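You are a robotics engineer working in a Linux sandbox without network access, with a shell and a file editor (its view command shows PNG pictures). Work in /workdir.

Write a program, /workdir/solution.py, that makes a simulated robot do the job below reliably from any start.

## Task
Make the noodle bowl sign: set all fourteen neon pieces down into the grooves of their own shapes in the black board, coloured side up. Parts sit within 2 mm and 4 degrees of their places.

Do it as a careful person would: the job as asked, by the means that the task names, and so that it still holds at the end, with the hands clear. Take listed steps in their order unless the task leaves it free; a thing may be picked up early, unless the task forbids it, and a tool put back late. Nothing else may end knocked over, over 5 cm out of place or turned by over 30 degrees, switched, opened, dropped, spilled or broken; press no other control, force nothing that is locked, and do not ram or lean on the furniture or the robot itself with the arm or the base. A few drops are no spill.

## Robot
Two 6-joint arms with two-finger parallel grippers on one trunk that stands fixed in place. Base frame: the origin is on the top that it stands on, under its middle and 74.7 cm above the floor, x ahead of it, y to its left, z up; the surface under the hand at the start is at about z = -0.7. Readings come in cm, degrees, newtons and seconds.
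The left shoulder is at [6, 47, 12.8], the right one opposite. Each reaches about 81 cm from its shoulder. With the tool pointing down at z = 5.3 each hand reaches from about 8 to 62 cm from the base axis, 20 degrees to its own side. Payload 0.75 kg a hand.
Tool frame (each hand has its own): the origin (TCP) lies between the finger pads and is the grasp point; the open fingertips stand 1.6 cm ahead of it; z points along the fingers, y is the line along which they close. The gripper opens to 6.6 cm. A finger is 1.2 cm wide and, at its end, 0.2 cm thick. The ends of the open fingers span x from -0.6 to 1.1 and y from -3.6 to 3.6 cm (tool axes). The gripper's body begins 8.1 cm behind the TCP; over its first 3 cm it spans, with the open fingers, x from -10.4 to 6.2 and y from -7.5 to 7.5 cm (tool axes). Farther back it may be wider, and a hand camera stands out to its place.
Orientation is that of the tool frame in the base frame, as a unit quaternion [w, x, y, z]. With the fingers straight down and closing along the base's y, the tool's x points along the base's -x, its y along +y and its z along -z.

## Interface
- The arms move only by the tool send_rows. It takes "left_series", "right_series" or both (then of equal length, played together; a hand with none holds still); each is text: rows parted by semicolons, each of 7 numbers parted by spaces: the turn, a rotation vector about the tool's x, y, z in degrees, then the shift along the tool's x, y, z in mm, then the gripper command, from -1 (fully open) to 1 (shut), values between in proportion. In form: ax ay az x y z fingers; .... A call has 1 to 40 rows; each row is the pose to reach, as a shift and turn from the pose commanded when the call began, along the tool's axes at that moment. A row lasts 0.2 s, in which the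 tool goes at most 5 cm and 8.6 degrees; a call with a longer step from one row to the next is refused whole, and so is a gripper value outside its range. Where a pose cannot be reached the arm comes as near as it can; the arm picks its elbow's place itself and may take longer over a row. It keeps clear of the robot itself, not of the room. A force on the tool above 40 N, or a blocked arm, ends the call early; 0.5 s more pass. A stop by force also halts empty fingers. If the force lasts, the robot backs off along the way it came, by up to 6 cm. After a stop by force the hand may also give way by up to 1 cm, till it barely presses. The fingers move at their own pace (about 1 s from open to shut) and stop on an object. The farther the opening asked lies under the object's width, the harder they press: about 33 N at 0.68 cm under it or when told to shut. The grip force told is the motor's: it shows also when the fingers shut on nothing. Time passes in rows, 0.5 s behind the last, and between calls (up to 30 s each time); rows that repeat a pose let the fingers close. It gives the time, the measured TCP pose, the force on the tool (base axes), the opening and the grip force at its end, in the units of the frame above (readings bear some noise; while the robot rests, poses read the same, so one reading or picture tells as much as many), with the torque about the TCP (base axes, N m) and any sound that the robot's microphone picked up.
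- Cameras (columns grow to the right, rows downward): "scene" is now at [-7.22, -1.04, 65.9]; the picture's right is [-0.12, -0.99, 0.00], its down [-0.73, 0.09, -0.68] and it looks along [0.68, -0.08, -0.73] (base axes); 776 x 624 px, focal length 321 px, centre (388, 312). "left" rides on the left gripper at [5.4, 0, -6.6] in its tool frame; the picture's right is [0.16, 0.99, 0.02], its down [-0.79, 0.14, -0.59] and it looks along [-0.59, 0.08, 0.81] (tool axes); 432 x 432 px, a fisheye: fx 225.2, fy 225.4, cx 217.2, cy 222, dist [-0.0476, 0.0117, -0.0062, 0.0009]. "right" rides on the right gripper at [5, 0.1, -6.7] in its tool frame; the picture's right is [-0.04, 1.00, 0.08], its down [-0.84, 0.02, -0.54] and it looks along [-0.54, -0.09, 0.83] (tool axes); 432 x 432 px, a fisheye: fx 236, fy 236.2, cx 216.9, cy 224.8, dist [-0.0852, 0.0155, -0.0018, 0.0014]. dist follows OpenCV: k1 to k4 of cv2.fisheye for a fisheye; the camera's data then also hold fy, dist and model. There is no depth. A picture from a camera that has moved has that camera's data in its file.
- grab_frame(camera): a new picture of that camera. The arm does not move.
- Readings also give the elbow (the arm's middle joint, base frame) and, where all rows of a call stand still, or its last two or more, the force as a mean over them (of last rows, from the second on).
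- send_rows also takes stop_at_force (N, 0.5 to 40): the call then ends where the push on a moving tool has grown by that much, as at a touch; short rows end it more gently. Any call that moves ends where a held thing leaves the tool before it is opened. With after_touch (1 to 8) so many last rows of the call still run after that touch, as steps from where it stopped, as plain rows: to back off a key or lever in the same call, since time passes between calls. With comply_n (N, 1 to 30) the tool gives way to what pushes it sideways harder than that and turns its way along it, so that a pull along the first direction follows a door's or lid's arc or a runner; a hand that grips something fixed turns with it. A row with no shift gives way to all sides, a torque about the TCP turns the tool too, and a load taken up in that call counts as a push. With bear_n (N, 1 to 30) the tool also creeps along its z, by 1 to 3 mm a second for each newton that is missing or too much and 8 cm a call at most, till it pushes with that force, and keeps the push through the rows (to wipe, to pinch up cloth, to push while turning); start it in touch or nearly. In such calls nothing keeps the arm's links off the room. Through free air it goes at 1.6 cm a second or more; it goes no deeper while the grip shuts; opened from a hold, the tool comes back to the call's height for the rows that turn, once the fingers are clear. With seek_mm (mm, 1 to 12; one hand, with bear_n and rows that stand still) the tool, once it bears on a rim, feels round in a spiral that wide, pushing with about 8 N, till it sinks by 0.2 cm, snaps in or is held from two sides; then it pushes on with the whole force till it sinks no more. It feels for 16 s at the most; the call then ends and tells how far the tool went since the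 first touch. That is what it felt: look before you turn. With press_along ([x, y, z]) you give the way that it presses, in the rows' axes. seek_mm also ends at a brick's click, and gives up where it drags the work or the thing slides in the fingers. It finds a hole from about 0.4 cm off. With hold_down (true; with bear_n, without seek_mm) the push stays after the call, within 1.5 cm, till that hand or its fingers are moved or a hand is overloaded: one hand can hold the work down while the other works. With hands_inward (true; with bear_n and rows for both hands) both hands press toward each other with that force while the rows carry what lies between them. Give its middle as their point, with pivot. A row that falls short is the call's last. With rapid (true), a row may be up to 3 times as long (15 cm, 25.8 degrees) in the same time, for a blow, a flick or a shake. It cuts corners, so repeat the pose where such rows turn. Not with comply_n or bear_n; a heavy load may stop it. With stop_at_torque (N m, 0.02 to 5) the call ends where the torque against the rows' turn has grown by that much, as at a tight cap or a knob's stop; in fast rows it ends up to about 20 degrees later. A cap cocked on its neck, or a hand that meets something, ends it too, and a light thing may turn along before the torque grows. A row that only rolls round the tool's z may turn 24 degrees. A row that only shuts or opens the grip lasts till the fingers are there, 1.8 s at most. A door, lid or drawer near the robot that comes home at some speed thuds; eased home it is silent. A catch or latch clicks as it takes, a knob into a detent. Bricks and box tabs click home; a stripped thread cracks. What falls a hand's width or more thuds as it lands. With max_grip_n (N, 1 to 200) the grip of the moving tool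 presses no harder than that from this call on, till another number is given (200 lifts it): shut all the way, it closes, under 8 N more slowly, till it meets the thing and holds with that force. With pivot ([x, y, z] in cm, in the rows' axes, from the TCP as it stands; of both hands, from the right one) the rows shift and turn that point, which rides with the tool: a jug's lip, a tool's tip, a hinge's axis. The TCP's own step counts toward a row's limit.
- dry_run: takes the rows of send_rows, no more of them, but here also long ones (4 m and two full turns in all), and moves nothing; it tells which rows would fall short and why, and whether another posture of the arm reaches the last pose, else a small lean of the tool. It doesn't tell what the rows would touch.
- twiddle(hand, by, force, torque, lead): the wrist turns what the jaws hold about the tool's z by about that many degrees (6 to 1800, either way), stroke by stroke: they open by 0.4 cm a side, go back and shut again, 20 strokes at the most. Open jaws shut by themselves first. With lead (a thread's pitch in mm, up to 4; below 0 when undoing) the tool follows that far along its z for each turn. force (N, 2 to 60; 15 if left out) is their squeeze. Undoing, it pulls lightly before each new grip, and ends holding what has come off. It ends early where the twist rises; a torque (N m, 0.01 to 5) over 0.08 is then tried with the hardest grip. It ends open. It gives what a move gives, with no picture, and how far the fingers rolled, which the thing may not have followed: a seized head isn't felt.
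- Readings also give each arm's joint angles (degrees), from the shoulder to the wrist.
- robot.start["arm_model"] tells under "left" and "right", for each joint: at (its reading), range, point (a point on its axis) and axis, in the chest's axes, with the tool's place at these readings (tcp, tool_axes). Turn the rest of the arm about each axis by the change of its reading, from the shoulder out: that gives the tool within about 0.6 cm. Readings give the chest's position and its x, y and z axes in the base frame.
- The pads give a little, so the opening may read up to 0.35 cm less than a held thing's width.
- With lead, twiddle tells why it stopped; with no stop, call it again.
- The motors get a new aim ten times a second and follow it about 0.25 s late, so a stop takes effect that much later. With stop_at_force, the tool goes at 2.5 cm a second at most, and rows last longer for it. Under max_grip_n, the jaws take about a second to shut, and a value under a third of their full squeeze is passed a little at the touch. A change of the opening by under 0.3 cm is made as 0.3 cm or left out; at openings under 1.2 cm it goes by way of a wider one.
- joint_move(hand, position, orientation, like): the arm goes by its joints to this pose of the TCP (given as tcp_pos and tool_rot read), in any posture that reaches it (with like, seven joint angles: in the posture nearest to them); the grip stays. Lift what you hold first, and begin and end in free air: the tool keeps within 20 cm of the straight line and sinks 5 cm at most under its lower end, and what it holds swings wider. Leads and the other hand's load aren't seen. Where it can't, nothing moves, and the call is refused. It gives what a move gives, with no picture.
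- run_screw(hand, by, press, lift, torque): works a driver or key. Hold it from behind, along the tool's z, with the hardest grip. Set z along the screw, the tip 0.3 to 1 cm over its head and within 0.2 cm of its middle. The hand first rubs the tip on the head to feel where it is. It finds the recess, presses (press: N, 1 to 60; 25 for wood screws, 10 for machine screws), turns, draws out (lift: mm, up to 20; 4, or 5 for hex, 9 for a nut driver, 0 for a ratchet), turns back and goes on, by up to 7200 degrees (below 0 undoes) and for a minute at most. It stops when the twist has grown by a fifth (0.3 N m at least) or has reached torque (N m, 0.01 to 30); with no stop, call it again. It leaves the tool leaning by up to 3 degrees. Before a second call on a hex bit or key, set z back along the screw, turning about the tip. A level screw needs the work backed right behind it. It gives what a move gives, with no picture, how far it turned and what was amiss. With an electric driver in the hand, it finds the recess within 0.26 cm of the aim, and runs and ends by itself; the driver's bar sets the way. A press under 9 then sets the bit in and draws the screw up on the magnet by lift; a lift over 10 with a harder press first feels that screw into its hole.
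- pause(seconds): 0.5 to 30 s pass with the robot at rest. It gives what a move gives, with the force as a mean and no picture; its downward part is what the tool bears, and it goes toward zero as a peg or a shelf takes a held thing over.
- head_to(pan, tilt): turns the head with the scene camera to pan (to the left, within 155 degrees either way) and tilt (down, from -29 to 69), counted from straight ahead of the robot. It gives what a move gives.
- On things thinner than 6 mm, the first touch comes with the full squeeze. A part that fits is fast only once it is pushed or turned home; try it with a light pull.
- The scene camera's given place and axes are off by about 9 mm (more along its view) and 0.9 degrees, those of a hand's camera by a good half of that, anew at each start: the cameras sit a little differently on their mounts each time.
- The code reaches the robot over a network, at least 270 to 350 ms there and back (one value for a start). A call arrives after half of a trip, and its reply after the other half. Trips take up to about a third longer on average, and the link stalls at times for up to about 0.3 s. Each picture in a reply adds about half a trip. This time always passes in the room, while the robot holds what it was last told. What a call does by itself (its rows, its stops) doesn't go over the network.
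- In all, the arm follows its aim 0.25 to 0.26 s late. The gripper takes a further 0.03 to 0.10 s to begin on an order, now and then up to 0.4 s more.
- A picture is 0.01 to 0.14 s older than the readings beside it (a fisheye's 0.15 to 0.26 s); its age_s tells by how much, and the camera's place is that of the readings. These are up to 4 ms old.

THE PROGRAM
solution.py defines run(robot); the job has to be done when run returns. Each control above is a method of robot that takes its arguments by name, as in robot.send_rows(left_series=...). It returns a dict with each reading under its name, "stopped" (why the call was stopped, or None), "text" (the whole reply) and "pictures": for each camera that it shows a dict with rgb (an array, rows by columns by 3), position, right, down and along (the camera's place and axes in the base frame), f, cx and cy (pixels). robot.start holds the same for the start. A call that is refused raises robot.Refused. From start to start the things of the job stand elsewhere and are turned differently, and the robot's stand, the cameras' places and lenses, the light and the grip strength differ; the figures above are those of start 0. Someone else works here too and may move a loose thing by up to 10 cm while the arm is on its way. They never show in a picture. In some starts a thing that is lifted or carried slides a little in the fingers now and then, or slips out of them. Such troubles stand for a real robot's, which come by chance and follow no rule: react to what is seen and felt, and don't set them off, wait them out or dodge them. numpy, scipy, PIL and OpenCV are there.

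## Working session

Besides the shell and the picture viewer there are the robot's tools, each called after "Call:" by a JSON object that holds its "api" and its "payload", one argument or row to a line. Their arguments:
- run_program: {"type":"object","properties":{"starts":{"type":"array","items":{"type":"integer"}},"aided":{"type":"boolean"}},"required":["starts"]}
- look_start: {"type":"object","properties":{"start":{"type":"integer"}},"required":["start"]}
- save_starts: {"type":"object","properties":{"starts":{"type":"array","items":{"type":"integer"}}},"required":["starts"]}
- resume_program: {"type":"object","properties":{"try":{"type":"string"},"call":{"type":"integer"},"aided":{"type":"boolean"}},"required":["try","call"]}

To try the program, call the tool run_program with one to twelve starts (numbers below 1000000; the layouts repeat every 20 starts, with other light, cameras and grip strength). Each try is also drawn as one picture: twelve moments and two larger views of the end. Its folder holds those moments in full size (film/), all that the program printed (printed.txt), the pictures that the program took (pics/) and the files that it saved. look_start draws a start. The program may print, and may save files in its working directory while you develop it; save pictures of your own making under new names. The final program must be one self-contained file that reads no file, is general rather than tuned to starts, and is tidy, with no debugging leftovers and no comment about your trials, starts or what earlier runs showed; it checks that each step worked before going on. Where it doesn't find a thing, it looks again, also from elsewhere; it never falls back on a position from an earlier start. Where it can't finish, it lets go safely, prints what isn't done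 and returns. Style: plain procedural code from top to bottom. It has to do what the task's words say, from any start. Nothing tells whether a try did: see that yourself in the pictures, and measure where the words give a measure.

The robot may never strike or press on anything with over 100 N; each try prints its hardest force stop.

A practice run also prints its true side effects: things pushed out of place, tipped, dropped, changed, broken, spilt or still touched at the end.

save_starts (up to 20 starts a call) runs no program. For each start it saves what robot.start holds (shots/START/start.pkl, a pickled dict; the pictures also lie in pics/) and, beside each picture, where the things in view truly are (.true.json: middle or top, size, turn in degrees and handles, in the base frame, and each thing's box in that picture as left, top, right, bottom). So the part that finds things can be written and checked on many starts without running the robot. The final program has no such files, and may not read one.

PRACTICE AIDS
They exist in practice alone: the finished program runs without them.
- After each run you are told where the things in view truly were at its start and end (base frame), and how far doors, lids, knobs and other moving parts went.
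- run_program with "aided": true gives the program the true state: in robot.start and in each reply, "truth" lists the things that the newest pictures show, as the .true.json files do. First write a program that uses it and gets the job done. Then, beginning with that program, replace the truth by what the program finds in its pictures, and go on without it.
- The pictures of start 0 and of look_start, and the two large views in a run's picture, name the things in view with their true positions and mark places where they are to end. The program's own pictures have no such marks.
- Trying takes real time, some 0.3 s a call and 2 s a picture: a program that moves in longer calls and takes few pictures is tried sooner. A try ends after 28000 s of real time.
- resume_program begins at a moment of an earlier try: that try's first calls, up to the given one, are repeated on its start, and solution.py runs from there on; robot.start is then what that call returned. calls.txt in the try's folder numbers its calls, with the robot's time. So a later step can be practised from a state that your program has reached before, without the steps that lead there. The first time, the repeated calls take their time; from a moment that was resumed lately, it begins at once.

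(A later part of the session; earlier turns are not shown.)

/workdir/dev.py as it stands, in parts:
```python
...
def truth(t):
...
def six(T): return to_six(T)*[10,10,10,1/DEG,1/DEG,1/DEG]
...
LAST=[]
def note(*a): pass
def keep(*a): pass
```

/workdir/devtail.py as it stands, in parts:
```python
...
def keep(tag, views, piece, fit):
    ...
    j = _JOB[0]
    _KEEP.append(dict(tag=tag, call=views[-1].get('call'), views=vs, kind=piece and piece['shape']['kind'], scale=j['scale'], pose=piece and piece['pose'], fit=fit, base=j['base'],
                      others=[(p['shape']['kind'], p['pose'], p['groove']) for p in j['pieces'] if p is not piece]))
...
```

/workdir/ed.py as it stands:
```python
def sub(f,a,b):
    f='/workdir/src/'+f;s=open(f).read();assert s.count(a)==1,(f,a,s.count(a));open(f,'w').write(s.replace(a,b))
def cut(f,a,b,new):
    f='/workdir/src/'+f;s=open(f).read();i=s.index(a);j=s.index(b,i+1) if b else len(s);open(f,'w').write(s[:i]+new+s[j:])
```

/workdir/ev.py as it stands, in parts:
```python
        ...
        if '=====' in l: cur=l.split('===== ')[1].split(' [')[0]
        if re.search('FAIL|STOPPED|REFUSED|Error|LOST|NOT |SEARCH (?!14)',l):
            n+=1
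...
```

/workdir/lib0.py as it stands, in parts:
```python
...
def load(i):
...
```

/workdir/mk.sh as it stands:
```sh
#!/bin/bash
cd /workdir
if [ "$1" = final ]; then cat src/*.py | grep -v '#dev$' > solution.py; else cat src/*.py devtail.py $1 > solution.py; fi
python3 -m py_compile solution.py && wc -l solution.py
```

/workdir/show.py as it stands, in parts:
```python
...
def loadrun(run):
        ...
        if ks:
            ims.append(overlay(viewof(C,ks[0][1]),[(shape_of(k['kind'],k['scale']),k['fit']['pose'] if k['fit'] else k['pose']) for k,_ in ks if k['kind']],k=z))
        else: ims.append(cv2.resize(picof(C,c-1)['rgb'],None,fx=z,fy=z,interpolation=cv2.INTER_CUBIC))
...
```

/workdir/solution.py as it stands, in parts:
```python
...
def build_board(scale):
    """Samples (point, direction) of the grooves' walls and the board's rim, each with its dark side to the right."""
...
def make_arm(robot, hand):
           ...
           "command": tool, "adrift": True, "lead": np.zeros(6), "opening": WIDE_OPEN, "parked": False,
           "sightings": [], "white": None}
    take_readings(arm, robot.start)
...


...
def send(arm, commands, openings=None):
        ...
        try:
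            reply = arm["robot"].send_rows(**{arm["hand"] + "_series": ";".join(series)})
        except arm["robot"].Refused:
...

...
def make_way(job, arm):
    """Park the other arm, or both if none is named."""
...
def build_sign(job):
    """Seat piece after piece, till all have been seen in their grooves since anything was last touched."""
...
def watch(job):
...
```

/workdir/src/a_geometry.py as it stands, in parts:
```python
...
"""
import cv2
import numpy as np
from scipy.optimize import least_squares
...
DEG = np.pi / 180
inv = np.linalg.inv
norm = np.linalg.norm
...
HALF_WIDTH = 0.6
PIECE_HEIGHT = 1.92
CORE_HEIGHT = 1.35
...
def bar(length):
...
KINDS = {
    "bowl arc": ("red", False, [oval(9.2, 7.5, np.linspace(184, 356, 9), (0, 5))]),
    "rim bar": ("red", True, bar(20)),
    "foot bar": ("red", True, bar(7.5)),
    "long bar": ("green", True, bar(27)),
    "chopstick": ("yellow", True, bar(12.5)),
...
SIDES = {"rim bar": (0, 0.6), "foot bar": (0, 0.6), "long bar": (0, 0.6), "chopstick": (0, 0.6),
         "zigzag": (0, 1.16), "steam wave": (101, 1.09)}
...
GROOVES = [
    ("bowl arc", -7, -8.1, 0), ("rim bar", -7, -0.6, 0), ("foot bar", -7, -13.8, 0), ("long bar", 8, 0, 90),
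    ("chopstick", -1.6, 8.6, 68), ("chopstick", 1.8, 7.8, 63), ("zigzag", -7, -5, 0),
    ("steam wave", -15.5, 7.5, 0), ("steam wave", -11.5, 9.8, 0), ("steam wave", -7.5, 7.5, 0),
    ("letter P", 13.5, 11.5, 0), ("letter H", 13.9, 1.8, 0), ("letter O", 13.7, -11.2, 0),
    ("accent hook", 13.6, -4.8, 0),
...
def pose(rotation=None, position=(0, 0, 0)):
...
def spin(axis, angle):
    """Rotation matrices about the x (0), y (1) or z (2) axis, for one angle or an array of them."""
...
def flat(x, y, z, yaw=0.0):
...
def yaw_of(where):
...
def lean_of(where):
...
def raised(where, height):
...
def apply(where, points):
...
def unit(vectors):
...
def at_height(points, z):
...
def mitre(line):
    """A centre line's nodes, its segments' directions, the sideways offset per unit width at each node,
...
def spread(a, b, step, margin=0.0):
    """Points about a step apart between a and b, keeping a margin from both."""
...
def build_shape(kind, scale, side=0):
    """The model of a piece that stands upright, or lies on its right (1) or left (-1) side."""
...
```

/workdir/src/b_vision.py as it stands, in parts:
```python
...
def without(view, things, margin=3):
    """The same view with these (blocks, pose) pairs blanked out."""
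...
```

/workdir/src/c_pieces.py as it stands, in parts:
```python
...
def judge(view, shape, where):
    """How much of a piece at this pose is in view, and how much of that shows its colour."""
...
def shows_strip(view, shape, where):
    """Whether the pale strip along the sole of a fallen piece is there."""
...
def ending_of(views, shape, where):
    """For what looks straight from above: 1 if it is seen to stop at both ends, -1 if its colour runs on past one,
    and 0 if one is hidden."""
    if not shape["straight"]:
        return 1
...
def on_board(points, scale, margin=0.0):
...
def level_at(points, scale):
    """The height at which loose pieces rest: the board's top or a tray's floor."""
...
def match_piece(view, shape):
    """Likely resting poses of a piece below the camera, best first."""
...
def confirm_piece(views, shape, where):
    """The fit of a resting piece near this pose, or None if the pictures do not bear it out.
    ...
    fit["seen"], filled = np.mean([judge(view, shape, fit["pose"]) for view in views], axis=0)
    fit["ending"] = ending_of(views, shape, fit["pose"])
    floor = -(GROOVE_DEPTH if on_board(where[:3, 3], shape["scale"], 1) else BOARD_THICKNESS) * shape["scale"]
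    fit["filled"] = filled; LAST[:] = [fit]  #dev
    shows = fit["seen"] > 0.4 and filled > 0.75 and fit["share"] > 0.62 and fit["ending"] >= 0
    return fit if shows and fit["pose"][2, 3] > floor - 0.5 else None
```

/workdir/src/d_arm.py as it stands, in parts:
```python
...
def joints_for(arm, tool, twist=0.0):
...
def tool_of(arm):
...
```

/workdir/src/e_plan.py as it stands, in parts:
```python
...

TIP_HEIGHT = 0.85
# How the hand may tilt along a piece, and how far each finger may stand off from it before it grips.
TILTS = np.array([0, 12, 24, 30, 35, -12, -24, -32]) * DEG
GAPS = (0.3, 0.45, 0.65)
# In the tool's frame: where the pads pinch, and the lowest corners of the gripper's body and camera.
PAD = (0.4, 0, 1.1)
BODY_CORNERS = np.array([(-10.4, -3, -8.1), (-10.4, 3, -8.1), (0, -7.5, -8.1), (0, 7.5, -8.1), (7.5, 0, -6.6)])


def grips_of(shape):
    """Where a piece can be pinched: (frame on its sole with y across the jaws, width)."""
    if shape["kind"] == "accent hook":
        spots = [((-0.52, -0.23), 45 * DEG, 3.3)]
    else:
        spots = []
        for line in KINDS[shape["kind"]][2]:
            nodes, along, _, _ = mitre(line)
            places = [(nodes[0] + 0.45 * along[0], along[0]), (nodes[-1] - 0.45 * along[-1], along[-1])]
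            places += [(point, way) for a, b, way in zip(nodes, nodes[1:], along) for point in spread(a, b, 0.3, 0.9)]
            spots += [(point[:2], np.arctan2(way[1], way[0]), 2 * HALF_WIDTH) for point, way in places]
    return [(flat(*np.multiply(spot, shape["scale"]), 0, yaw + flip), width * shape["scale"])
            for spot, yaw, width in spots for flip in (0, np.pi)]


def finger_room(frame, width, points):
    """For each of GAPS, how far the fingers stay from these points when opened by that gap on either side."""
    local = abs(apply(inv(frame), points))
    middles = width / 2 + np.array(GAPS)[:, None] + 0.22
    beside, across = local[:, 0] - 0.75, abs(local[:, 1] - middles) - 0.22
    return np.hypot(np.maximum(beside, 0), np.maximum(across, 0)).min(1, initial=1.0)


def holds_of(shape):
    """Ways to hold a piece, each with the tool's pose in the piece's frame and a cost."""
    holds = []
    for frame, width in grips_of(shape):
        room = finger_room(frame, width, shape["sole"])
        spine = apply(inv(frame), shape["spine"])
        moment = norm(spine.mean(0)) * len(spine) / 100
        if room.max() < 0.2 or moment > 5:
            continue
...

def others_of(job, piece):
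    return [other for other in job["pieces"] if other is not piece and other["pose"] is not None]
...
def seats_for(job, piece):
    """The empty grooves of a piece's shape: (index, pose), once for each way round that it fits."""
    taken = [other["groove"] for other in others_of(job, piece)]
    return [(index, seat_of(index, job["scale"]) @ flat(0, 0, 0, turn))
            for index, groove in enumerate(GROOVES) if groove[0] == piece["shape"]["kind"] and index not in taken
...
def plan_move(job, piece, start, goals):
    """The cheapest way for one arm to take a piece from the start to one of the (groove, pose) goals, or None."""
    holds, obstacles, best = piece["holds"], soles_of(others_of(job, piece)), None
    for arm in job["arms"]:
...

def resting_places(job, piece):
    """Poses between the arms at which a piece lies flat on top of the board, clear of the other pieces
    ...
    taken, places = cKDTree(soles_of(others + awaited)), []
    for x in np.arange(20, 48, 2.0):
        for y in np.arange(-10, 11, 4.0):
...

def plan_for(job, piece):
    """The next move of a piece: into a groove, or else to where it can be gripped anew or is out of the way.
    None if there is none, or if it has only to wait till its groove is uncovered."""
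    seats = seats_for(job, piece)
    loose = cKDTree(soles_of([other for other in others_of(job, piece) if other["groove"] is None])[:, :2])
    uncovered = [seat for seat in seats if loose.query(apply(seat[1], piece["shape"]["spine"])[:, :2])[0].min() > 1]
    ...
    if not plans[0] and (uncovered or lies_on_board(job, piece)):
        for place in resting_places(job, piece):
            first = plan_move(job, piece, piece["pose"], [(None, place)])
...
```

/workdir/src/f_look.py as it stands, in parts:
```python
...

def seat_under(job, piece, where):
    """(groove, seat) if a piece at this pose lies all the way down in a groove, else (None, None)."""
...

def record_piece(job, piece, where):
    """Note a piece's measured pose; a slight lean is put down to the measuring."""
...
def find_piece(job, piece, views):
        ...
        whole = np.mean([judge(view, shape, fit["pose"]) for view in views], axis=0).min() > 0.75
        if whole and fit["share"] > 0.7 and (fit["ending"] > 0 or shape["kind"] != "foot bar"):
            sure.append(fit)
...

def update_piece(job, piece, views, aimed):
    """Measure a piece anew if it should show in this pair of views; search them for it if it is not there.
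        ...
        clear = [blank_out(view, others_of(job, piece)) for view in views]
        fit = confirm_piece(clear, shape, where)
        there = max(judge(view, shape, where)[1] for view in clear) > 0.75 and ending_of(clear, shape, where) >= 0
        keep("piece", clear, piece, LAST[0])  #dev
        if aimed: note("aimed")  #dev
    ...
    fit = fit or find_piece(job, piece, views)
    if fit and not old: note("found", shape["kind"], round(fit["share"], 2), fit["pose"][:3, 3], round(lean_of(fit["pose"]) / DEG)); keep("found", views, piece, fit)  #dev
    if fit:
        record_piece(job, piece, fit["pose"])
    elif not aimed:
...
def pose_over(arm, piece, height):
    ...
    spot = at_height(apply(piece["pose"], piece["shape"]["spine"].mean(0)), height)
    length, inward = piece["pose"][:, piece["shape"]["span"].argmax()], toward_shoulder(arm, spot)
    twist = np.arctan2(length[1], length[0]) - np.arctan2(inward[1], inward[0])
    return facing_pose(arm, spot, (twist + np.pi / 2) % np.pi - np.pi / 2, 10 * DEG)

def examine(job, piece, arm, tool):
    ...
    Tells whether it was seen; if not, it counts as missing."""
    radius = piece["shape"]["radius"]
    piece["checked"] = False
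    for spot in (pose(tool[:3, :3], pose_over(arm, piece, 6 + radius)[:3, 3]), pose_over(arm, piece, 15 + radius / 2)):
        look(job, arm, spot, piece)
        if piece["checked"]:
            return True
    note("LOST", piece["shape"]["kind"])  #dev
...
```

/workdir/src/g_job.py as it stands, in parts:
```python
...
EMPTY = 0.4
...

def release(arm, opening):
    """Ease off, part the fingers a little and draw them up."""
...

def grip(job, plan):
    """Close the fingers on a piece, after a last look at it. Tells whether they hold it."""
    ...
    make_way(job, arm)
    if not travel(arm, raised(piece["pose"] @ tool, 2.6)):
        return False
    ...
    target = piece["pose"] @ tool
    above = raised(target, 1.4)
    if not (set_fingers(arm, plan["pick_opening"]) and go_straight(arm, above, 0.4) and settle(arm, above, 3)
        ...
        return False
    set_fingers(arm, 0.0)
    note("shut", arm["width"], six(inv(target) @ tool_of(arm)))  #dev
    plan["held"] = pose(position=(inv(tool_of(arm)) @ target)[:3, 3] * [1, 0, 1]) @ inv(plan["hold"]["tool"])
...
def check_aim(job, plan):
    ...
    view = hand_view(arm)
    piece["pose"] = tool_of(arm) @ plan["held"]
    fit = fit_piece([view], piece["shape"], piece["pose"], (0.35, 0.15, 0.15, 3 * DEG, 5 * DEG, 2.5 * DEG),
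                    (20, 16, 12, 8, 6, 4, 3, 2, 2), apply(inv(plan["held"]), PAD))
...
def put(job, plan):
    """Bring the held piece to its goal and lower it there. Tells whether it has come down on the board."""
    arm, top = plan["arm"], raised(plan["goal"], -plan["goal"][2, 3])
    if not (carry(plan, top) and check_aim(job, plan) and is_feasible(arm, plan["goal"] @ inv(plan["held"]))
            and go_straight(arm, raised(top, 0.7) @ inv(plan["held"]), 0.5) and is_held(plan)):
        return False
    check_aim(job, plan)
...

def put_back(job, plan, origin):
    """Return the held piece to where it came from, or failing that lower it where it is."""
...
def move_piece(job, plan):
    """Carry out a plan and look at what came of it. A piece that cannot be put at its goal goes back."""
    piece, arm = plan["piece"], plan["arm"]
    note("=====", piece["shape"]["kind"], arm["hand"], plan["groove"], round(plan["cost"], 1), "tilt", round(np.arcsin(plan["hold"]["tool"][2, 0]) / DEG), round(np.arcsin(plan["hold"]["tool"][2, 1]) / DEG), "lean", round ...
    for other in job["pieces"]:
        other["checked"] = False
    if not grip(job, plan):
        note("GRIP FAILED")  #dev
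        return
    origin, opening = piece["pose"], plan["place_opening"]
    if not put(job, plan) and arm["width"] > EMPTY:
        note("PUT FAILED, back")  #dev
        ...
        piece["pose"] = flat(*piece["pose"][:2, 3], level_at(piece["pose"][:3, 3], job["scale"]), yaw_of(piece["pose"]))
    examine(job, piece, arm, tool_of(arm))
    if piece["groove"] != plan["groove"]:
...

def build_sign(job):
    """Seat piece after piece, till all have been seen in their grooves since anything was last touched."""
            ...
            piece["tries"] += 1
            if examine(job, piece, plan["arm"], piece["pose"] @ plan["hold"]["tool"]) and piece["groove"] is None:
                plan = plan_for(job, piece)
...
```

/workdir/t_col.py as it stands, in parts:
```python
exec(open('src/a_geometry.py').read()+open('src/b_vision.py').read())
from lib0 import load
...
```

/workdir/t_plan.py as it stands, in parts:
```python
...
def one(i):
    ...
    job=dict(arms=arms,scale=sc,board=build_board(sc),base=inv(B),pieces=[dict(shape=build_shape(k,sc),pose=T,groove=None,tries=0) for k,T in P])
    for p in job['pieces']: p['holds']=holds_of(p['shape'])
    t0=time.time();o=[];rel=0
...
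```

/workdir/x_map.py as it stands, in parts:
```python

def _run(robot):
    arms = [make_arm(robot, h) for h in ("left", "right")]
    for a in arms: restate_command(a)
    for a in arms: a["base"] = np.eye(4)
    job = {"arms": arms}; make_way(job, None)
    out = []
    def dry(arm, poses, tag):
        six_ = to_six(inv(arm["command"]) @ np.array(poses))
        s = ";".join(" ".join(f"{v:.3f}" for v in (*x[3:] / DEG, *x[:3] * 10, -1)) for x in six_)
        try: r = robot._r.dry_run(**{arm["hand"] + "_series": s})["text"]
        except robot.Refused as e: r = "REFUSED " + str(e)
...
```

View /workdir/v/m.png

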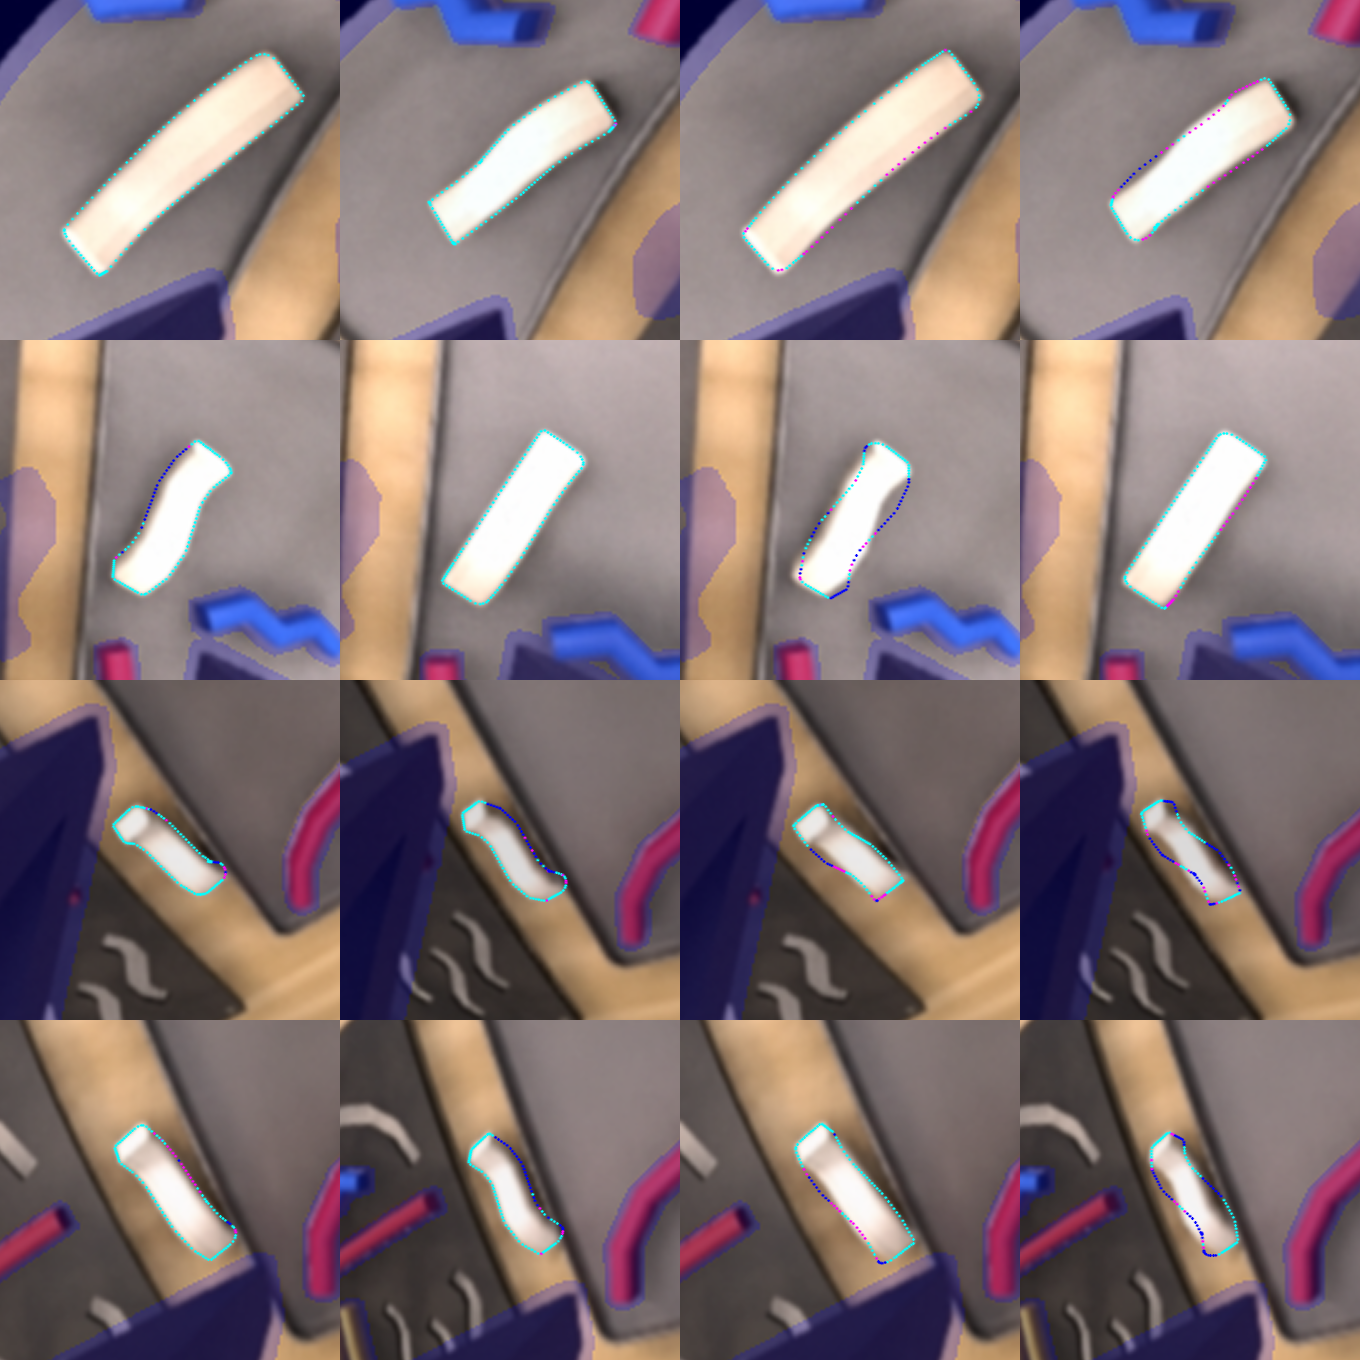

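```bash
cd /workdir && python3 - <<'E'
from ed import *
sub('c_pieces.py','''    """For what looks straight from above: 1 if it is seen to stop at both ends, -1 if its colour runs on past one,
    and 0 if one is hidden."""
    if not shape["straight"]:''','''    """For a coloured bar: 1 if it is seen to stop at both ends, -1 if it runs on past one, 0 if one is hidden."""
    if not shape["straight"] or shape["colour"] == "white":''')
sub('c_pieces.py','''    fit["ending"] = ending_of(views, shape, fit["pose"])
''','''    fit["ending"], fit["shape"] = ending_of(views, shape, fit["pose"]), shape
    stripped = shape["side"] != 0 and shape["colour"] != "white"
    fit["merit"] = fit["share"] + 0.12 * stripped
''')
sub('c_pieces.py','''    return fit if shows and fit["pose"][2, 3] > floor - 0.5 else None
''','''    if stripped and not all(shows_strip(view, shape, fit["pose"]) for view in views):
        return None
    return fit if shows and fit["pose"][2, 3] > floor - 0.5 else None


def confirm_any(views, shapes, shape, where):
    """Like confirm_piece, but what looks straight from above may be any such of the shapes, either way round."""
    guesses = [(other, where @ flat(0, 0, 0, turn)) for other in shapes if other["straight"]
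               for turn in ((0, np.pi) if other["side"] else (0,))]
    fits = [confirm_piece(views, *guess) for guess in (guesses if shape["straight"] else [(shape, where)])]
    return max(filter(None, fits), key=lambda fit: fit["merit"], default=None)
''')
s=open('src/c_pieces.py').read().replace('stripped','striped');open('src/c_pieces.py','w').write(s)

cut('f_look.py','def record_piece','def update_piece','''def record_piece(job, piece, fit):
    """Note how a piece was seen to lie; a slight lean is put down to the measuring."""
    piece["shape"], where = fit["shape"], fit["pose"]
    groove, seat = seat_under(job, piece, where)
    if lean_of(where) < 6 * DEG and np.ptp(apply(where, piece["shape"]["spine"])[:, 2]) < 0.3:
        where = flat(*apply(where, (0, 0, 1.4)) - (0, 0, 1.4), yaw_of(where))
    piece.update(pose=where if groove is None else seat, groove=groove, checked=True, doubted=False)
    piece.setdefault("home", flat(*where[:3, 3], heading_of(piece)))


def find_piece(job, piece, views):
    """The best fit of a piece anywhere in a pair of views, even across known pieces, or None.

    An empty groove is not taken for a white piece, nor the end of a half hidden rim bar for the foot bar."""
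    shapes, clear = piece["shapes"], [blank_out(view, others_of(job, piece)) for view in views]
    white, short = shapes[0]["colour"] == "white", shapes[0]["kind"] == "foot bar"
    searched = without(clear[0], [(job["board"]["blocks"], np.eye(4))], 1) if white else clear[0]
    for shape in shapes[:1 if shapes[0]["straight"] else 2]:
        sure = []
        for fit in filter(None, (confirm_any(clear, shapes, shape, where) for where in match_piece(searched, shape))):
            whole = np.mean([judge(view, fit["shape"], fit["pose"]) for view in views], axis=0).min() > 0.75
            if whole and fit["share"] > 0.8 and (fit["ending"] > 0 or not short):
                sure.append(fit)
        if sure:
            return max(sure, key=lambda fit: fit["merit"] * fit["seen"])
    return None


''')
sub('f_look.py','fit = confirm_piece(clear, shape, where)','fit = confirm_any(clear, piece["shapes"], shape, where)')
sub('f_look.py','record_piece(job, piece, fit["pose"])','record_piece(job, piece, fit)')
sub('f_look.py','keep("piece", clear, piece, LAST[0])','keep("piece", clear, piece, fit or LAST[0])')
sub('f_look.py','note("found", shape["kind"], round','note("found", shape["kind"], fit["shape"]["side"], round')
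sub('f_look.py','''    length, inward = piece["pose"][:, piece["shape"]["span"].argmax()], toward_shoulder(arm, spot)
    twist = np.arctan2(length[1], length[0]) - np.arctan2(inward[1], inward[0])
''','''    inward = toward_shoulder(arm, spot)
    twist = heading_of(piece) - np.arctan2(inward[1], inward[0])
''')
sub('f_look.py','''def seat_under(''','''def heading_of(piece):
    """The direction of a piece's length."""
    return yaw_of(piece["pose"]) + piece["shape"]["span"].argmax() * np.pi / 2


def seat_under(''')

cut('e_plan.py','TIP_HEIGHT = 0.85','def others_of','''TIP_HEIGHT = 0.85
# How the hand may tilt along a piece, and how far each finger may stand off from it before it grips.
TILTS = np.array([0, 12, 24, 30, 35, -12, -24, -32]) * DEG
GAPS = (0.3, 0.45, 0.65)
# A fallen piece is pinched across its diagonal, with the hand leaning one way, and is stood up by leaning the other.
DIAGONAL = 22 * DEG
RIGHTING = 70 * DEG
# In the tool's frame: where the pads pinch, and the lowest corners of the knuckles, the gripper's body and its camera.
PAD = (0.4, 0, 1.1)
BODY_CORNERS = np.array([(0, -4.3, -4.2), (0, 4.3, -4.2), (-10.4, -3, -8.1), (-10.4, 3, -8.1),
                         (0, -7.5, -8.1), (0, 7.5, -8.1), (7.5, 0, -6.6)])


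def grips_of(shape):
    """Where a piece can be pinched: (frame between the fingertips with y across the jaws, width)."""
    scale, side, core = shape["scale"], shape["side"], shape["core"]
    if side:
        crests = core[core[:, 2] > core[:, 2].max() - 0.12]
        return [(pose(spin(0, side * DIAGONAL), crest) @ flat(0, 0.45 * side * scale, max(0.4 - crest[2], -0.6)),
                 2.05 * scale) for crest in crests]
    if shape["kind"] == "accent hook":
        return [(flat(*np.multiply((-0.52, -0.23, TIP_HEIGHT), scale), 45 * DEG), 3.3 * scale)]
    places = []
    for line in KINDS[shape["kind"]][2]:
        nodes, along, _, _ = mitre(line)
        places += [(nodes[0] + 0.45 * along[0], along[0]), (nodes[-1] - 0.45 * along[-1], along[-1])]
        places += [(point, way) for a, b, way in zip(nodes, nodes[1:], along) for point in spread(a, b, 0.3, 0.9)]
    return [(flat(*at_height(point, TIP_HEIGHT) * scale, np.arctan2(way[1], way[0])), 2 * HALF_WIDTH * scale)
            for point, way in places]


def finger_room(frame, width, points):
    """For each of GAPS, how far the fingers stay from these points when opened by that gap on either side."""
    local = abs(apply(inv(flat(*frame[:3, 3], yaw_of(frame))), points))
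    middles = width / 2 + np.array(GAPS)[:, None] + 0.22
    beside, across = local[:, 0] - 0.75, abs(local[:, 1] - middles) - 0.22
    return np.hypot(np.maximum(beside, 0), np.maximum(across, 0)).min(1, initial=1.0)


def holds_of(shape):
    """Ways to hold a piece, each with the tool's pose in the piece's frame and a cost."""
    holds = []
    for (frame, width), flip in product(grips_of(shape), (0, np.pi)):
        frame = frame @ flat(0, 0, 0, flip)
        room = finger_room(frame, width, shape["sole"])
        core = apply(inv(frame), shape["core"])
        moment = norm(core.mean(0)[:2]) * len(core) / 100
        if room.max() < 0.2 or moment > 5:
            continue
        hidden = (core[:, 0] < 0.5).mean()
        for tilt in TILTS:
            tool = pointing_down((0, 0, 0), 0, tilt)
            pad, *corners = apply(tool, [PAD, (-0.2, 0, 1.5), (1.0, 0, 1.5)])
            tool[:3, 3] = -pad[0], 0, -min(corner[2] for corner in corners)
            cost = 0.6 * moment + 1.5 * hidden ** 2 + (2 if tilt > 0 else 4) * abs(tilt)
            holds.append({"frame": frame, "width": width, "room": room, "cost": cost, "tool": frame @ tool})
    return holds


def is_feasible(arm, tools, obstacles):
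    """Whether the arm reaches these tool poses, with the gripper's body clear of the trays and of the pieces
    that stand on these points."""
    corners = BODY_CORNERS @ np.swapaxes(tools[..., :3, :3], -1, -2) + tools[..., None, :3, 3]
    nearest = cKDTree(obstacles[:, :2]).query(corners[..., :2], distance_upper_bound=6)[1]
    clear = (corners[..., 2] > np.append(obstacles[:, 2] + PIECE_HEIGHT + 0.3, 0.5)[nearest]).all(-1)
    return clear & (slack_of(joints_for(arm, tools)) > -4 * DEG)


def cost_at(arm, holds, where, obstacles):
    """For each hold of a piece at this pose: what it costs in reach and finger room, and the best gap."""
    tools = where @ np.array([hold["tool"] for hold in holds])
    slack = np.minimum(slack_of(joints_for(arm, tools)), slack_of(joints_for(arm, raised(tools, 4.5))))
    near = obstacles[norm(obstacles - where[:3, 3], axis=1) < 15]
    room = np.array([np.minimum(hold["room"], finger_room(where @ hold["frame"], hold["width"], near))
                     for hold in holds[::len(TILTS)]]).repeat(len(TILTS), axis=0)
    cost = 2 * np.maximum(1 - slack / (20 * DEG), 0) ** 2 + 60 * np.maximum(0.55 - room.max(1), 0) ** 2
    return np.where((slack > 0) & is_feasible(arm, tools, obstacles), cost, np.inf), np.array(GAPS)[room.argmax(1)]


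''')
sub('a_geometry.py','import cv2\n','from itertools import product\n\nimport cv2\n')
sub('e_plan.py','''    taken = [other["groove"] for other in others_of(job, piece)]
''','''    if piece["shape"]["side"]:
        return []
    taken = [other["groove"] for other in others_of(job, piece)]
''')
sub('e_plan.py','piece["holds"], soles_of','piece["shape"]["holds"], soles_of')
cut('e_plan.py','    for x in np.arange(20, 48, 2.0):','def plan_for','''    yaws = np.arange(0, 180 if shape["half_turn"] else 360, 30) * DEG
    for x, y, yaw in product(range(20, 48, 2), range(-10, 11, 4), yaws):
        where = flat(*apply(job["base"], (x, y, 0))[:2], 0, yaw)
        spine = apply(where, shape["spine"])
        if on_board(spine, job["scale"], 2.0).all() and taken.query(spine)[0].min() > clearance:
            borne = walls.query(spine)[0] > 0.75
            places.append((x / 100 - borne.mean() - 0.2 * borne[[0, -1]].mean(), where))
    return [where for _, where in sorted(places, key=lambda place: place[0])[:16]]


def plan_righting(job, piece):
    """The move that stands a fallen piece on the edge of its sole, on the board or where a narrow piece has lain."""
    shape, taken = piece["shape"], cKDTree(soles_of(others_of(job, piece))[:, :2])
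    homes = [other["home"] @ flat(0, 0, 0, turn) for other in job["pieces"] for turn in (0, np.pi)
             if "home" in other and len(other["shapes"]) > 1 and other["shape"]["radius"] > shape["radius"] - 1]
    places = [home for home in homes if taken.query(apply(home, shape["spine"])[:, :2])[0].min() > 3]
    edge = np.multiply((0, shape["side"] * job["scale"], 0), [[SIDES[shape["kind"]][1]], [CORE_HEIGHT]])
    rolled = pose(spin(0, -shape["side"] * RIGHTING), -edge[0]) @ pose(position=-edge[1])
    goals = [(None, place @ rolled) for place in places + resting_places(job, piece, 3)]
    return plan_move(job, piece, piece["pose"], goals)


''')
sub('e_plan.py','def resting_places(job, piece):','def resting_places(job, piece, clearance):')
sub('e_plan.py','for place in resting_places(job, piece):','for place in resting_places(job, piece, 2):')
sub('e_plan.py','''    seats = seats_for(job, piece)
    loose =''','''    if piece["shape"]["side"]:
        return plan_righting(job, piece)
    seats = seats_for(job, piece)
    loose =''')

cut('g_job.py','def release','def grip','''def backed_off(tool, distance):
    """A tool pose drawn up as steeply as the faces of its fingers allow."""
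    return pose(position=distance * unit((0, 0, 1) - tool[2, 1] * tool[:3, 1])) @ tool


def release(arm, opening):
    """Ease off, part the fingers a little and draw them up."""
    follow(arm, [tool_of(arm)] * 2)
    set_fingers(arm, opening)
    fly(arm, between(tool_of(arm), backed_off(tool_of(arm), 2.5), 0.6))


''')
sub('g_job.py','raised(piece["pose"] @ tool, 2.6)','backed_off(piece["pose"] @ tool, 2.6)')
sub('g_job.py','above = raised(target, 1.4)','above = backed_off(target, 1.4)')
sub('g_job.py','''    set_fingers(arm, 0.0)
''','''    if piece["shape"]["side"]:
        go_straight(arm, raised(target, -0.25), 0.15)
    set_fingers(arm, 0.0)
''')
sub('g_job.py','''    arm, top = plan["arm"], raised(plan["goal"], -plan["goal"][2, 3])
    if not (carry(plan, top) and check_aim(job, plan) and is_feasible(arm, plan["goal"] @ inv(plan["held"]))
''','''    arm, top = plan["arm"], raised(plan["goal"], -plan["goal"][2, 3])
    if not (carry(plan, top) and check_aim(job, plan)
            and is_feasible(arm, plan["goal"] @ inv(plan["held"]), soles_of(others_of(job, plan["piece"])))
''')
sub('g_job.py','''def put_back(''','''def stand_up(plan):
    """Set the held piece on the edge of its sole, from where it tips upright as the fingers leave."""
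    arm, tool = plan["arm"], plan["goal"] @ inv(plan["held"])
    return (carry(plan, plan["goal"]) and fly(arm, between(tool_of(arm), raised(tool, CARRY_HEIGHT), 1))
            and is_held(plan) and go_straight(arm, raised(tool, -0.2), 0.3))


def put_back(''')
sub('g_job.py','''    if not put(job, plan) and arm["width"] > EMPTY:''','''    if not (stand_up(plan) if shape["side"] else put(job, plan)) and arm["width"] > EMPTY:''')
sub('g_job.py','''A piece that cannot be put at its goal goes back."""
    piece, arm = plan["piece"], plan["arm"]
''','''A piece that cannot be put at its goal goes back."""
    piece, shape, arm = plan["piece"], plan["piece"]["shape"], plan["arm"]
''')
cut('g_job.py','    if not grip(job, plan):','    origin, opening','''    for hold in shape["holds"]:
        hold["cost"] += 0.4 * (norm(hold["frame"] - plan["hold"]["frame"]) < 1)
    if not grip(job, plan):
        note("GRIP FAILED")  #dev
        return
''')
cut('g_job.py','''    piece["pose"] = tool_of(arm) @ plan["held"]
    if arm["width"] > EMPTY:''','def build_sign','''    left = tool_of(arm) @ plan["held"]
    if shape["side"]: note("stood", arm["width"], six(inv(plan["goal"]) @ left))  #dev
    if arm["width"] > EMPTY:
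        release(arm, max(opening, arm["width"] + 0.6))
    else:
        print(f"The {shape['kind']} slipped out of the fingers.")
        left[2, 3] = level_at(left[:3, 3], job["scale"])
    piece["pose"] = flat(*left[:3, 3], yaw_of(left))
    examine(job, piece, arm, pose_over(arm, piece, 0) if shape["side"] else tool_of(arm))
    if piece["groove"] != plan["groove"]: note("NOT SEATED")  #dev
    if shape["side"]: note("NOT RIGHTED" if piece["shape"]["side"] else "RIGHTED")  #dev

# ---------------------------------------------------------------- the job


def make_pieces(scale):
    """The pieces, the longest first; "shape" is the one of their "shapes" in which they were last seen."""
    pieces = []
    for kind, *_ in GROOVES:
        sides = (0,) if kind not in SIDES else (0, 1) if KINDS[kind][1] else (0, 1, -1)
        shapes = [build_shape(kind, scale, side) for side in sides]
        for shape in shapes:
            shape["holds"] = holds_of(shape)
        pieces.append({"shapes": shapes, "shape": shapes[0], "pose": None, "groove": None, "checked": False,
                       "doubted": False, "tries": 0})
    return sorted(pieces, key=lambda piece: -len(piece["shape"]["spine"]))


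''')
sub('g_job.py','''            if examine(job, piece, plan["arm"], piece["pose"] @ plan["hold"]["tool"]) and piece["groove"] is None:''','''            if examine(job, piece, plan["arm"], piece["pose"] @ plan["hold"]["tool"]) and piece["groove"] is None:''')
sub('g_job.py','examine(job, piece, arm, pose_over(arm, piece, 0) if shape["side"] else tool_of(arm))','examine(job, piece, arm, tool_of(arm))')
sub('g_job.py','note("=====", piece["shape"]["kind"], arm["hand"],','note("=====", piece["shape"]["kind"], arm["hand"], "FALLEN" * abs(shape["side"]),')
sub('f_look.py','''    radius = piece["shape"]["radius"]
    piece["checked"] = False
    for spot in (pose(tool[:3, :3], pose_over(arm, piece, 6 + radius)[:3, 3]), pose_over(arm, piece, 15 + radius / 2)):
''','''    radius = piece["shape"]["radius"]
    near = pointing_down(pose_over(arm, piece, 6 + radius)[:3, 3], np.arctan2(tool[0, 1], -tool[1, 1]),
                         np.arctan2(tool[2, 0], -tool[2, 2]))
    piece["checked"] = False
    for spot in (near, pose_over(arm, piece, 15 + radius / 2)):
''')
E
sed -i "s/kind=piece and piece\['shape'\]\['kind'\], scale/kind=piece and piece['shape']['kind'], side=piece and (fit or {}).get('shape', piece['shape'])['side'], sides=[p['shape']['side'] for p in j['pieces'] if p is not piece], homes=[p.get('home') for p in j['pieces'] if p is not piece], scale/; s/fit=fit, base/fit=fit and {k: x for k, x in fit.items() if k != 'shape'}, base/" devtail.py
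sed -i "s/shape_of(k\['kind'\],k\['scale'\])/shape_of(k['kind'],k['scale'],k.get('side') or 0)/" show.py
sed -i "s/p\['holds'\]=holds_of(p\['shape'\])/p['shape']['holds']=holds_of(p['shape'])/" t_plan.py
sed -i "s/LOST|NOT /LOST|RIGHTED|NOT /" ev.py
./mk.sh final; python3 lint.py; python3 - <<'E'
from dev import *
T=pointing_down((0,0,0),.7,.3);print(np.arctan2(T[0,1],-T[1,1]),np.arctan2(T[2,0],-T[2,2]))
for p in make_pieces(1.0): print(p['shape']['kind'],[(len(s['holds']),round(max(h['room'].max() for h in s['holds']),2)) for s in p['shapes']])
E
python3 t_plan.py 0 8 | cut -c1-160
```

```text
1588 solution.py
unused set()
long []
0.7 0.3
long bar [(480, np.float64(0.65)), (576, np.float64(0.61))]
bowl arc [(256, np.float64(0.65))]
rim bar [(656, np.float64(0.65)), (800, np.float64(0.61))]
letter H [(368, np.float64(0.65))]
letter O [(160, np.float64(0.52))]
letter P [(144, np.float64(0.65))]
chopstick [(608, np.float64(0.65)), (800, np.float64(0.61))]
chopstick [(608, np.float64(0.65)), (800, np.float64(0.61))]
zigzag [(160, np.float64(0.65)), (128, np.float64(0.46)), (128, np.float64(0.46))]
steam wave [(144, np.float64(0.65)), (32, np.float64(0.46))]
steam wave [(144, np.float64(0.65)), (32, np.float64(0.46))]
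steam wave [(144, np.float64(0.65)), (32, np.float64(0.46))]
foot bar [(336, np.float64(0.65)), (480, np.float64(0.61))]
accent hook [(16, np.float64(0.65))]
0 14 2s relays 0 LEFT [] 
1 14 2s relays 1 LEFT [] 
2 14 9s relays 4 LEFT [] long bar r c6.5 t35/0 r0.65 v1
3 14 7s relays 2 LEFT [] 
4 14 2s relays 1 LEFT [] 
5 14 7s relays 3 LEFT [] 
6 14 2s relays 0 LEFT [] 
7 14 8s relays 4 LEFT [] 
```

```bash
cd /workdir && python3 - <<'E'
from ed import *
sub('e_plan.py','.max() - 0.12]','.max() - 0.2]')
sub('g_job.py','origin, opening = piece["pose"], plan["place_opening"]','origin, opening = piece["pose"], 0 if shape["side"] else plan["place_opening"]')
E
cat > t_find.py <<'E'
from t_pair2 import *
mp=functools.lru_cache(None)(lambda sc:{p['shape']['kind']:p['shapes'] for p in make_pieces(sc)})
def one(f):
    out=[];rng=np.random.default_rng(0)
    for e in pickle.load(open(f,'rb')):
        if rng.random()>float(sys.argv[1]): continue
        job=jobof(e);raw=[pview(kv) for kv in e['views']];sc=e['scale']
        for kind in SIDES:
            shapes=mp(sc)[kind];p=dict(shapes=shapes,shape=shapes[0],pose=None,groove=None)
            j=dict(job,pieces=[q for q in job['pieces'] if q['shape']['kind']!=kind or q['groove'] is not None]+[p])
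            fit=find_piece(j,p,raw);tr=[(T,t) for k,T,t in e['true'] if k==kind]
            vis=[(T,t) for T,t in tr if min(judge(v,shapes[0],T)[0] for v in raw)>.8 and is_below(raw,dict(pose=T),.6) and not(on_board(T[:3,3],sc) and T[2,3]<-.4 and t<5)]
            if fit:
                d,t=min([(norm((T-fit['pose'])[:2,3]),t) for T,t in tr],default=(99,0))
                r='FP' if d>1.2 else 'POSTURE' if (t>45)!=bool(fit['shape']['side']) else 'ok'
                out.append((r,kind,e['run'],e['call'],fit['shape']['side'],round(fit['share'],2),round(float(d),1),t))
            elif vis: out.append(('FN',kind,e['run'],e['call'],vis[0][1]))
    return out
from multiprocessing import Pool
with Pool(2) as p: R=sum(p.map(one,sorted(glob.glob('pairs/*.pkl')),1),[])
from collections import Counter
print(Counter(r[0] for r in R))
for r in sorted(R):
    if r[0]!='ok': print(*r)
E
time python3 t_find.py .2 | head -50
```

```text
Counter({'ok': 269, 'FN': 4, 'FP': 2, 'POSTURE': 1})
FN rim bar 011_start11 170 0
FN rim bar 011_start16 311 0
FN rim bar 011_start16 331 0
FN rim bar 011_start16 363 0
FP long bar 009_start19 260 0 0.97 1.3 0
FP long bar 009_start5 97 0 0.82 2.5 0
POSTURE rim bar 011_start19 1153 0 0.84 0.2 90
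real	1m26.499s
user	2m40.709s
sys	0m0.723s
```

```bash
cd /workdir && python3 - <<'E'
from ed import *
sub('f_look.py','fit["share"] > 0.8 and','fit["share"] > 0.7 and')
E
time python3 t_find.py .5 | head -50
```

```text
Counter({'ok': 552, 'FP': 13, 'POSTURE': 1})
FP long bar 009_start19 260 0 0.97 1.3 0
FP long bar 009_start5 97 0 0.82 2.5 0
FP long bar 009_start6 55 0 0.92 3.2 0
FP long bar 009_start9 277 0 0.78 6.4 0
FP long bar 011_start16 55 0 0.94 2.8 0
FP long bar 011_start16 281 0 0.95 3.1 0
FP long bar 011_start19 1018 1 0.85 2.3 90
FP long bar 011_start19 1054 1 0.88 2.8 90
FP long bar 011_start19 1085 1 0.92 2.2 90
FP long bar 011_start2 1535 0 0.76 2.0 0
FP long bar 011_start2 1553 0 0.75 3.1 0
FP rim bar 011_start11 144 0 0.74 5.8 0
FP steam wave 011_start19 654 0 0.73 21.2 0
POSTURE rim bar 011_start19 1153 0 0.84 0.2 90
real	3m12.805s
user	6m0.917s
sys	0m0.853s
```

```bash
cd /workdir && cat > mkresume.py <<'E'
from show import *
import base64
S=[]
for run in sys.argv[1:]:
    C,K,A=loadrun(run);k=[k for k in K if k['tag']=='look'][-1];s,t=load(int(run.split('start')[1]));sc,B,P=truth(t)
    n=max(i for i,c in enumerate(C) if c[0]=='send_rows')
    for a in A: a['sightings']=[None]*10
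    homes=[(kk,(T@flat(0,0,0,np.pi/2*(kk=='steam wave'))).tolist()) for kk,T in P]
    S.append(dict(time=C[n][2]['time'],arms=[{x:(y.tolist() if hasattr(y,'tolist') else y) for x,y in a.items()} for a in A],base=k['base'].tolist(),scale=float(k['scale']),seated=[(kk,T.tolist(),g) for kk,T,g in k['others'] if g is not None],homes=homes))
    print(run,n+1,C[n][2]['time'],open(f'runs/{run}/calls.txt').read().splitlines()[-2][:60])
open('x_resume.py','w').write('\n_S='+repr(S)+'''
def _run(robot):
    s = min(_S, key=lambda s: abs(s['time'] - robot.start['time']))
    arms = [dict({k: np.array(v) if isinstance(v, list) and k != 'sightings' else v for k, v in a.items()}, robot=robot) for a in s['arms']]
    job = dict(robot=robot, arms=arms, base=np.array(s['base']), scale=s['scale'], board=build_board(s['scale']), pieces=make_pieces(s['scale']))
    for k, T, g in s['seated']: [p for p in job['pieces'] if p['shape']['kind'] == k and p['pose'] is None][0].update(pose=np.array(T), groove=g)
    for k, T in s['homes']: [p for p in job['pieces'] if p['shape']['kind'] == k and 'home' not in p][0]['home'] = np.array(T)
    watch(job); build_sign(job); make_way(job, None)
    print([p['shape']['kind'] for p in job['pieces'] if p['groove'] is None])
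''')
E
python3 mkresume.py 012_start24 011_start2 011_start5 011_start11 011_start16 011_start19 011_start14; cp solution.py /tmp/prev.py; ./mk.sh x_resume.py
```

```text
012_start24 831 1718.0 831 1718.0 s send_rows
011_start2 1647 2929.3 1647 2929.3 s send_rows
011_start5 848 1756.9 848 1756.9 s send_rows
011_start11 868 1739.7 868 1739.7 s send_rows
011_start16 1203 2266.1 1203 2266.1 s send_rows
011_start19 1166 2275.6 1166 2275.6 s send_rows
011_start14 1085 2186.7 1085 2186.7 s send_rows
1670 solution.py
```

Call:
{"api": "resume_program", "payload": {
  "try": "012_start24",
  "call": 831,
  "aided": true
}}

```text
start 24: the program ran to its end; ended at 1872 s after 72 calls; force stops 0; side effects: none; picture: runs/013_start24/film.png
truly, at the start (base frame, cm): grooved sign board middle [35.2, -5.0, 0.4], turned -86.0 degrees; neon bowl arc middle [43.4, 29.3, 1.1], turned 87.0 degrees; neon rim bar middle [37.5, -44.2, 1.1], turned 0.0 degrees; neon foot bar middle [19.6, 33.3, 1.1], turned 106.0 degrees; neon zigzag middle [36.9, 28.8, 1.1], turned -92.0 degrees; neon steam wave middle [27.9, 37.2, 1.1], turned 141.0 degrees; neon steam wave middle [29.2, 31.8, 1.1], turned 101.0 degrees; neon steam wave middle [29.4, 25.4, 1.1], turned -84.0 degrees; neon chopstick bar middle [42.6, -37.7, 1.1], turned -178.0 degrees; neon chopstick bar middle [27.5, -39.6, 1.1], turned -180.0 degrees; neon long bar middle [34.4, -48.5, 1.1], turned 4.0 degrees; neon letter p middle [37.3, -30.8, 1.1], turned 104.0 degrees; neon letter h middle [46.8, -31.1, 1.1], turned -90.0 degrees; neon letter o middle [25.2, -34.1, 1.1], turned -39.0 degrees; neon accent hook middle [21.4, 24.2, 1.1], turned -136.0 degrees; grey parts tray middle [34.7, 29.7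, 0.4], turned -87.0 degrees
truly, at the end (base frame, cm): grooved sign board middle [35.2, -5.0, 0.4], turned -86.0 degrees; neon bowl arc middle [27.0, 1.7, 1.3], turned -86.0 degrees; neon rim bar middle [34.0, 2.2, 1.3], turned -86.0 degrees; neon foot bar middle [20.3, 1.2, 1.3], turned 94.0 degrees; neon zigzag middle [29.5, 1.8, 1.3], turned -86.0 degrees; neon steam wave middle [41.7, 11.7, 1.3], turned 94.0 degrees; neon steam wave middle [44.5, 7.7, 1.3], turned 94.0 degrees; neon steam wave middle [42.4, 3.3, 1.3], turned -86.0 degrees; neon chopstick bar middle [43.4, -6.3, 1.3], turned 157.0 degrees; neon chopstick bar middle [43.9, -2.7, 1.3], turned -18.0 degrees; neon long bar middle [35.8, -13.3, 1.3], turned 4.0 degrees; neon letter p middle [47.5, -18.9, 1.3], turned -86.0 degrees; neon letter h middle [38.1, -19.3, 1.3], turned 94.0 degrees; neon letter o middle [24.9, -20.9, 1.3], turned -86.0 degrees; neon accent hook middle [31.1, -19.4, 1.3], turned -87.0 degrees; red jumper lead middle [34.0, 55.4, 0.4]
[]
calls 72 real 113
```

Call:
{"api": "resume_program", "payload": {
  "try": "011_start5",
  "call": 848,
  "aided": true
}}

```text
start 5: the program ran to its end; ended at 1976 s after 101 calls; force stops 0; side effects: none; picture: runs/014_start5/film.png
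truly, at the start (base frame, cm): grooved sign board middle [36.4, 8.9, -0.2], turned -84.0 degrees; neon bowl arc middle [47.3, 43.7, 0.6], turned 100.0 degrees; neon rim bar middle [45.6, -28.9, 0.6], turned -168.0 degrees; neon foot bar middle [25.9, 43.8, 0.6], turned 88.0 degrees; neon zigzag middle [39.4, 42.0, 0.6], turned 90.0 degrees; neon steam wave middle [32.6, 49.4, 0.6], turned -116.0 degrees; neon steam wave middle [30.5, 42.8, 0.6], turned 42.0 degrees; neon steam wave middle [31.8, 36.0, 0.6], turned 65.0 degrees; neon chopstick bar middle [47.3, -24.5, 0.6], turned -171.0 degrees; neon chopstick bar middle [33.6, -28.1, 0.6], turned -175.0 degrees; neon long bar middle [41.5, -33.1, 0.6], turned -170.0 degrees; neon letter p middle [49.7, -16.7, 0.6], turned 32.0 degrees; neon letter h middle [40.6, -19.2, 0.6], turned -110.0 degrees; neon letter o middle [30.5, -22.6, 0.6], turned -66.0 degrees; neon accent hook middle [23.8, 36.6, 0.6], turned -77.0 degrees; brown parts tray middle [41.2, -25.6, -0.1], turned -80.0 degrees
truly, at the end (base frame, cm): grooved sign board middle [36.3, 8.9, -0.2], turned -84.0 degrees; neon bowl arc middle [27.9, 15.3, 0.8], turned -84.0 degrees; neon rim bar middle [34.9, 16.1, 0.8], turned 96.0 degrees; neon foot bar middle [21.3, 14.6, 0.8], turned -84.0 degrees; neon zigzag middle [30.3, 15.6, 0.8], turned -84.0 degrees; neon steam wave middle [45.2, 21.9, 0.8], turned 96.0 degrees; neon steam wave middle [42.4, 25.7, 0.8], turned -84.0 degrees; neon steam wave middle [43.3, 17.6, 0.8], turned 96.0 degrees; neon chopstick bar middle [44.7, 7.8, 0.8], turned 159.0 degrees; neon chopstick bar middle [45.1, 11.4, 0.8], turned 165.0 degrees; neon long bar middle [37.2, 0.5, 0.8], turned 6.0 degrees; neon letter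 p middle [49.1, -4.5, 0.8], turned -84.0 degrees; neon letter h middle [39.8, -5.4, 0.8], turned 96.0 degrees; neon letter o middle [26.6, -7.5, 0.8], turned -84.0 degrees; neon accent hook middle [32.9, -5.7, 0.8], turned -83.0 degrees; yellow jumper plug middle [31.5, -52.8, 0.2], turned -80.0 degrees
[]
calls 101 real 183
```

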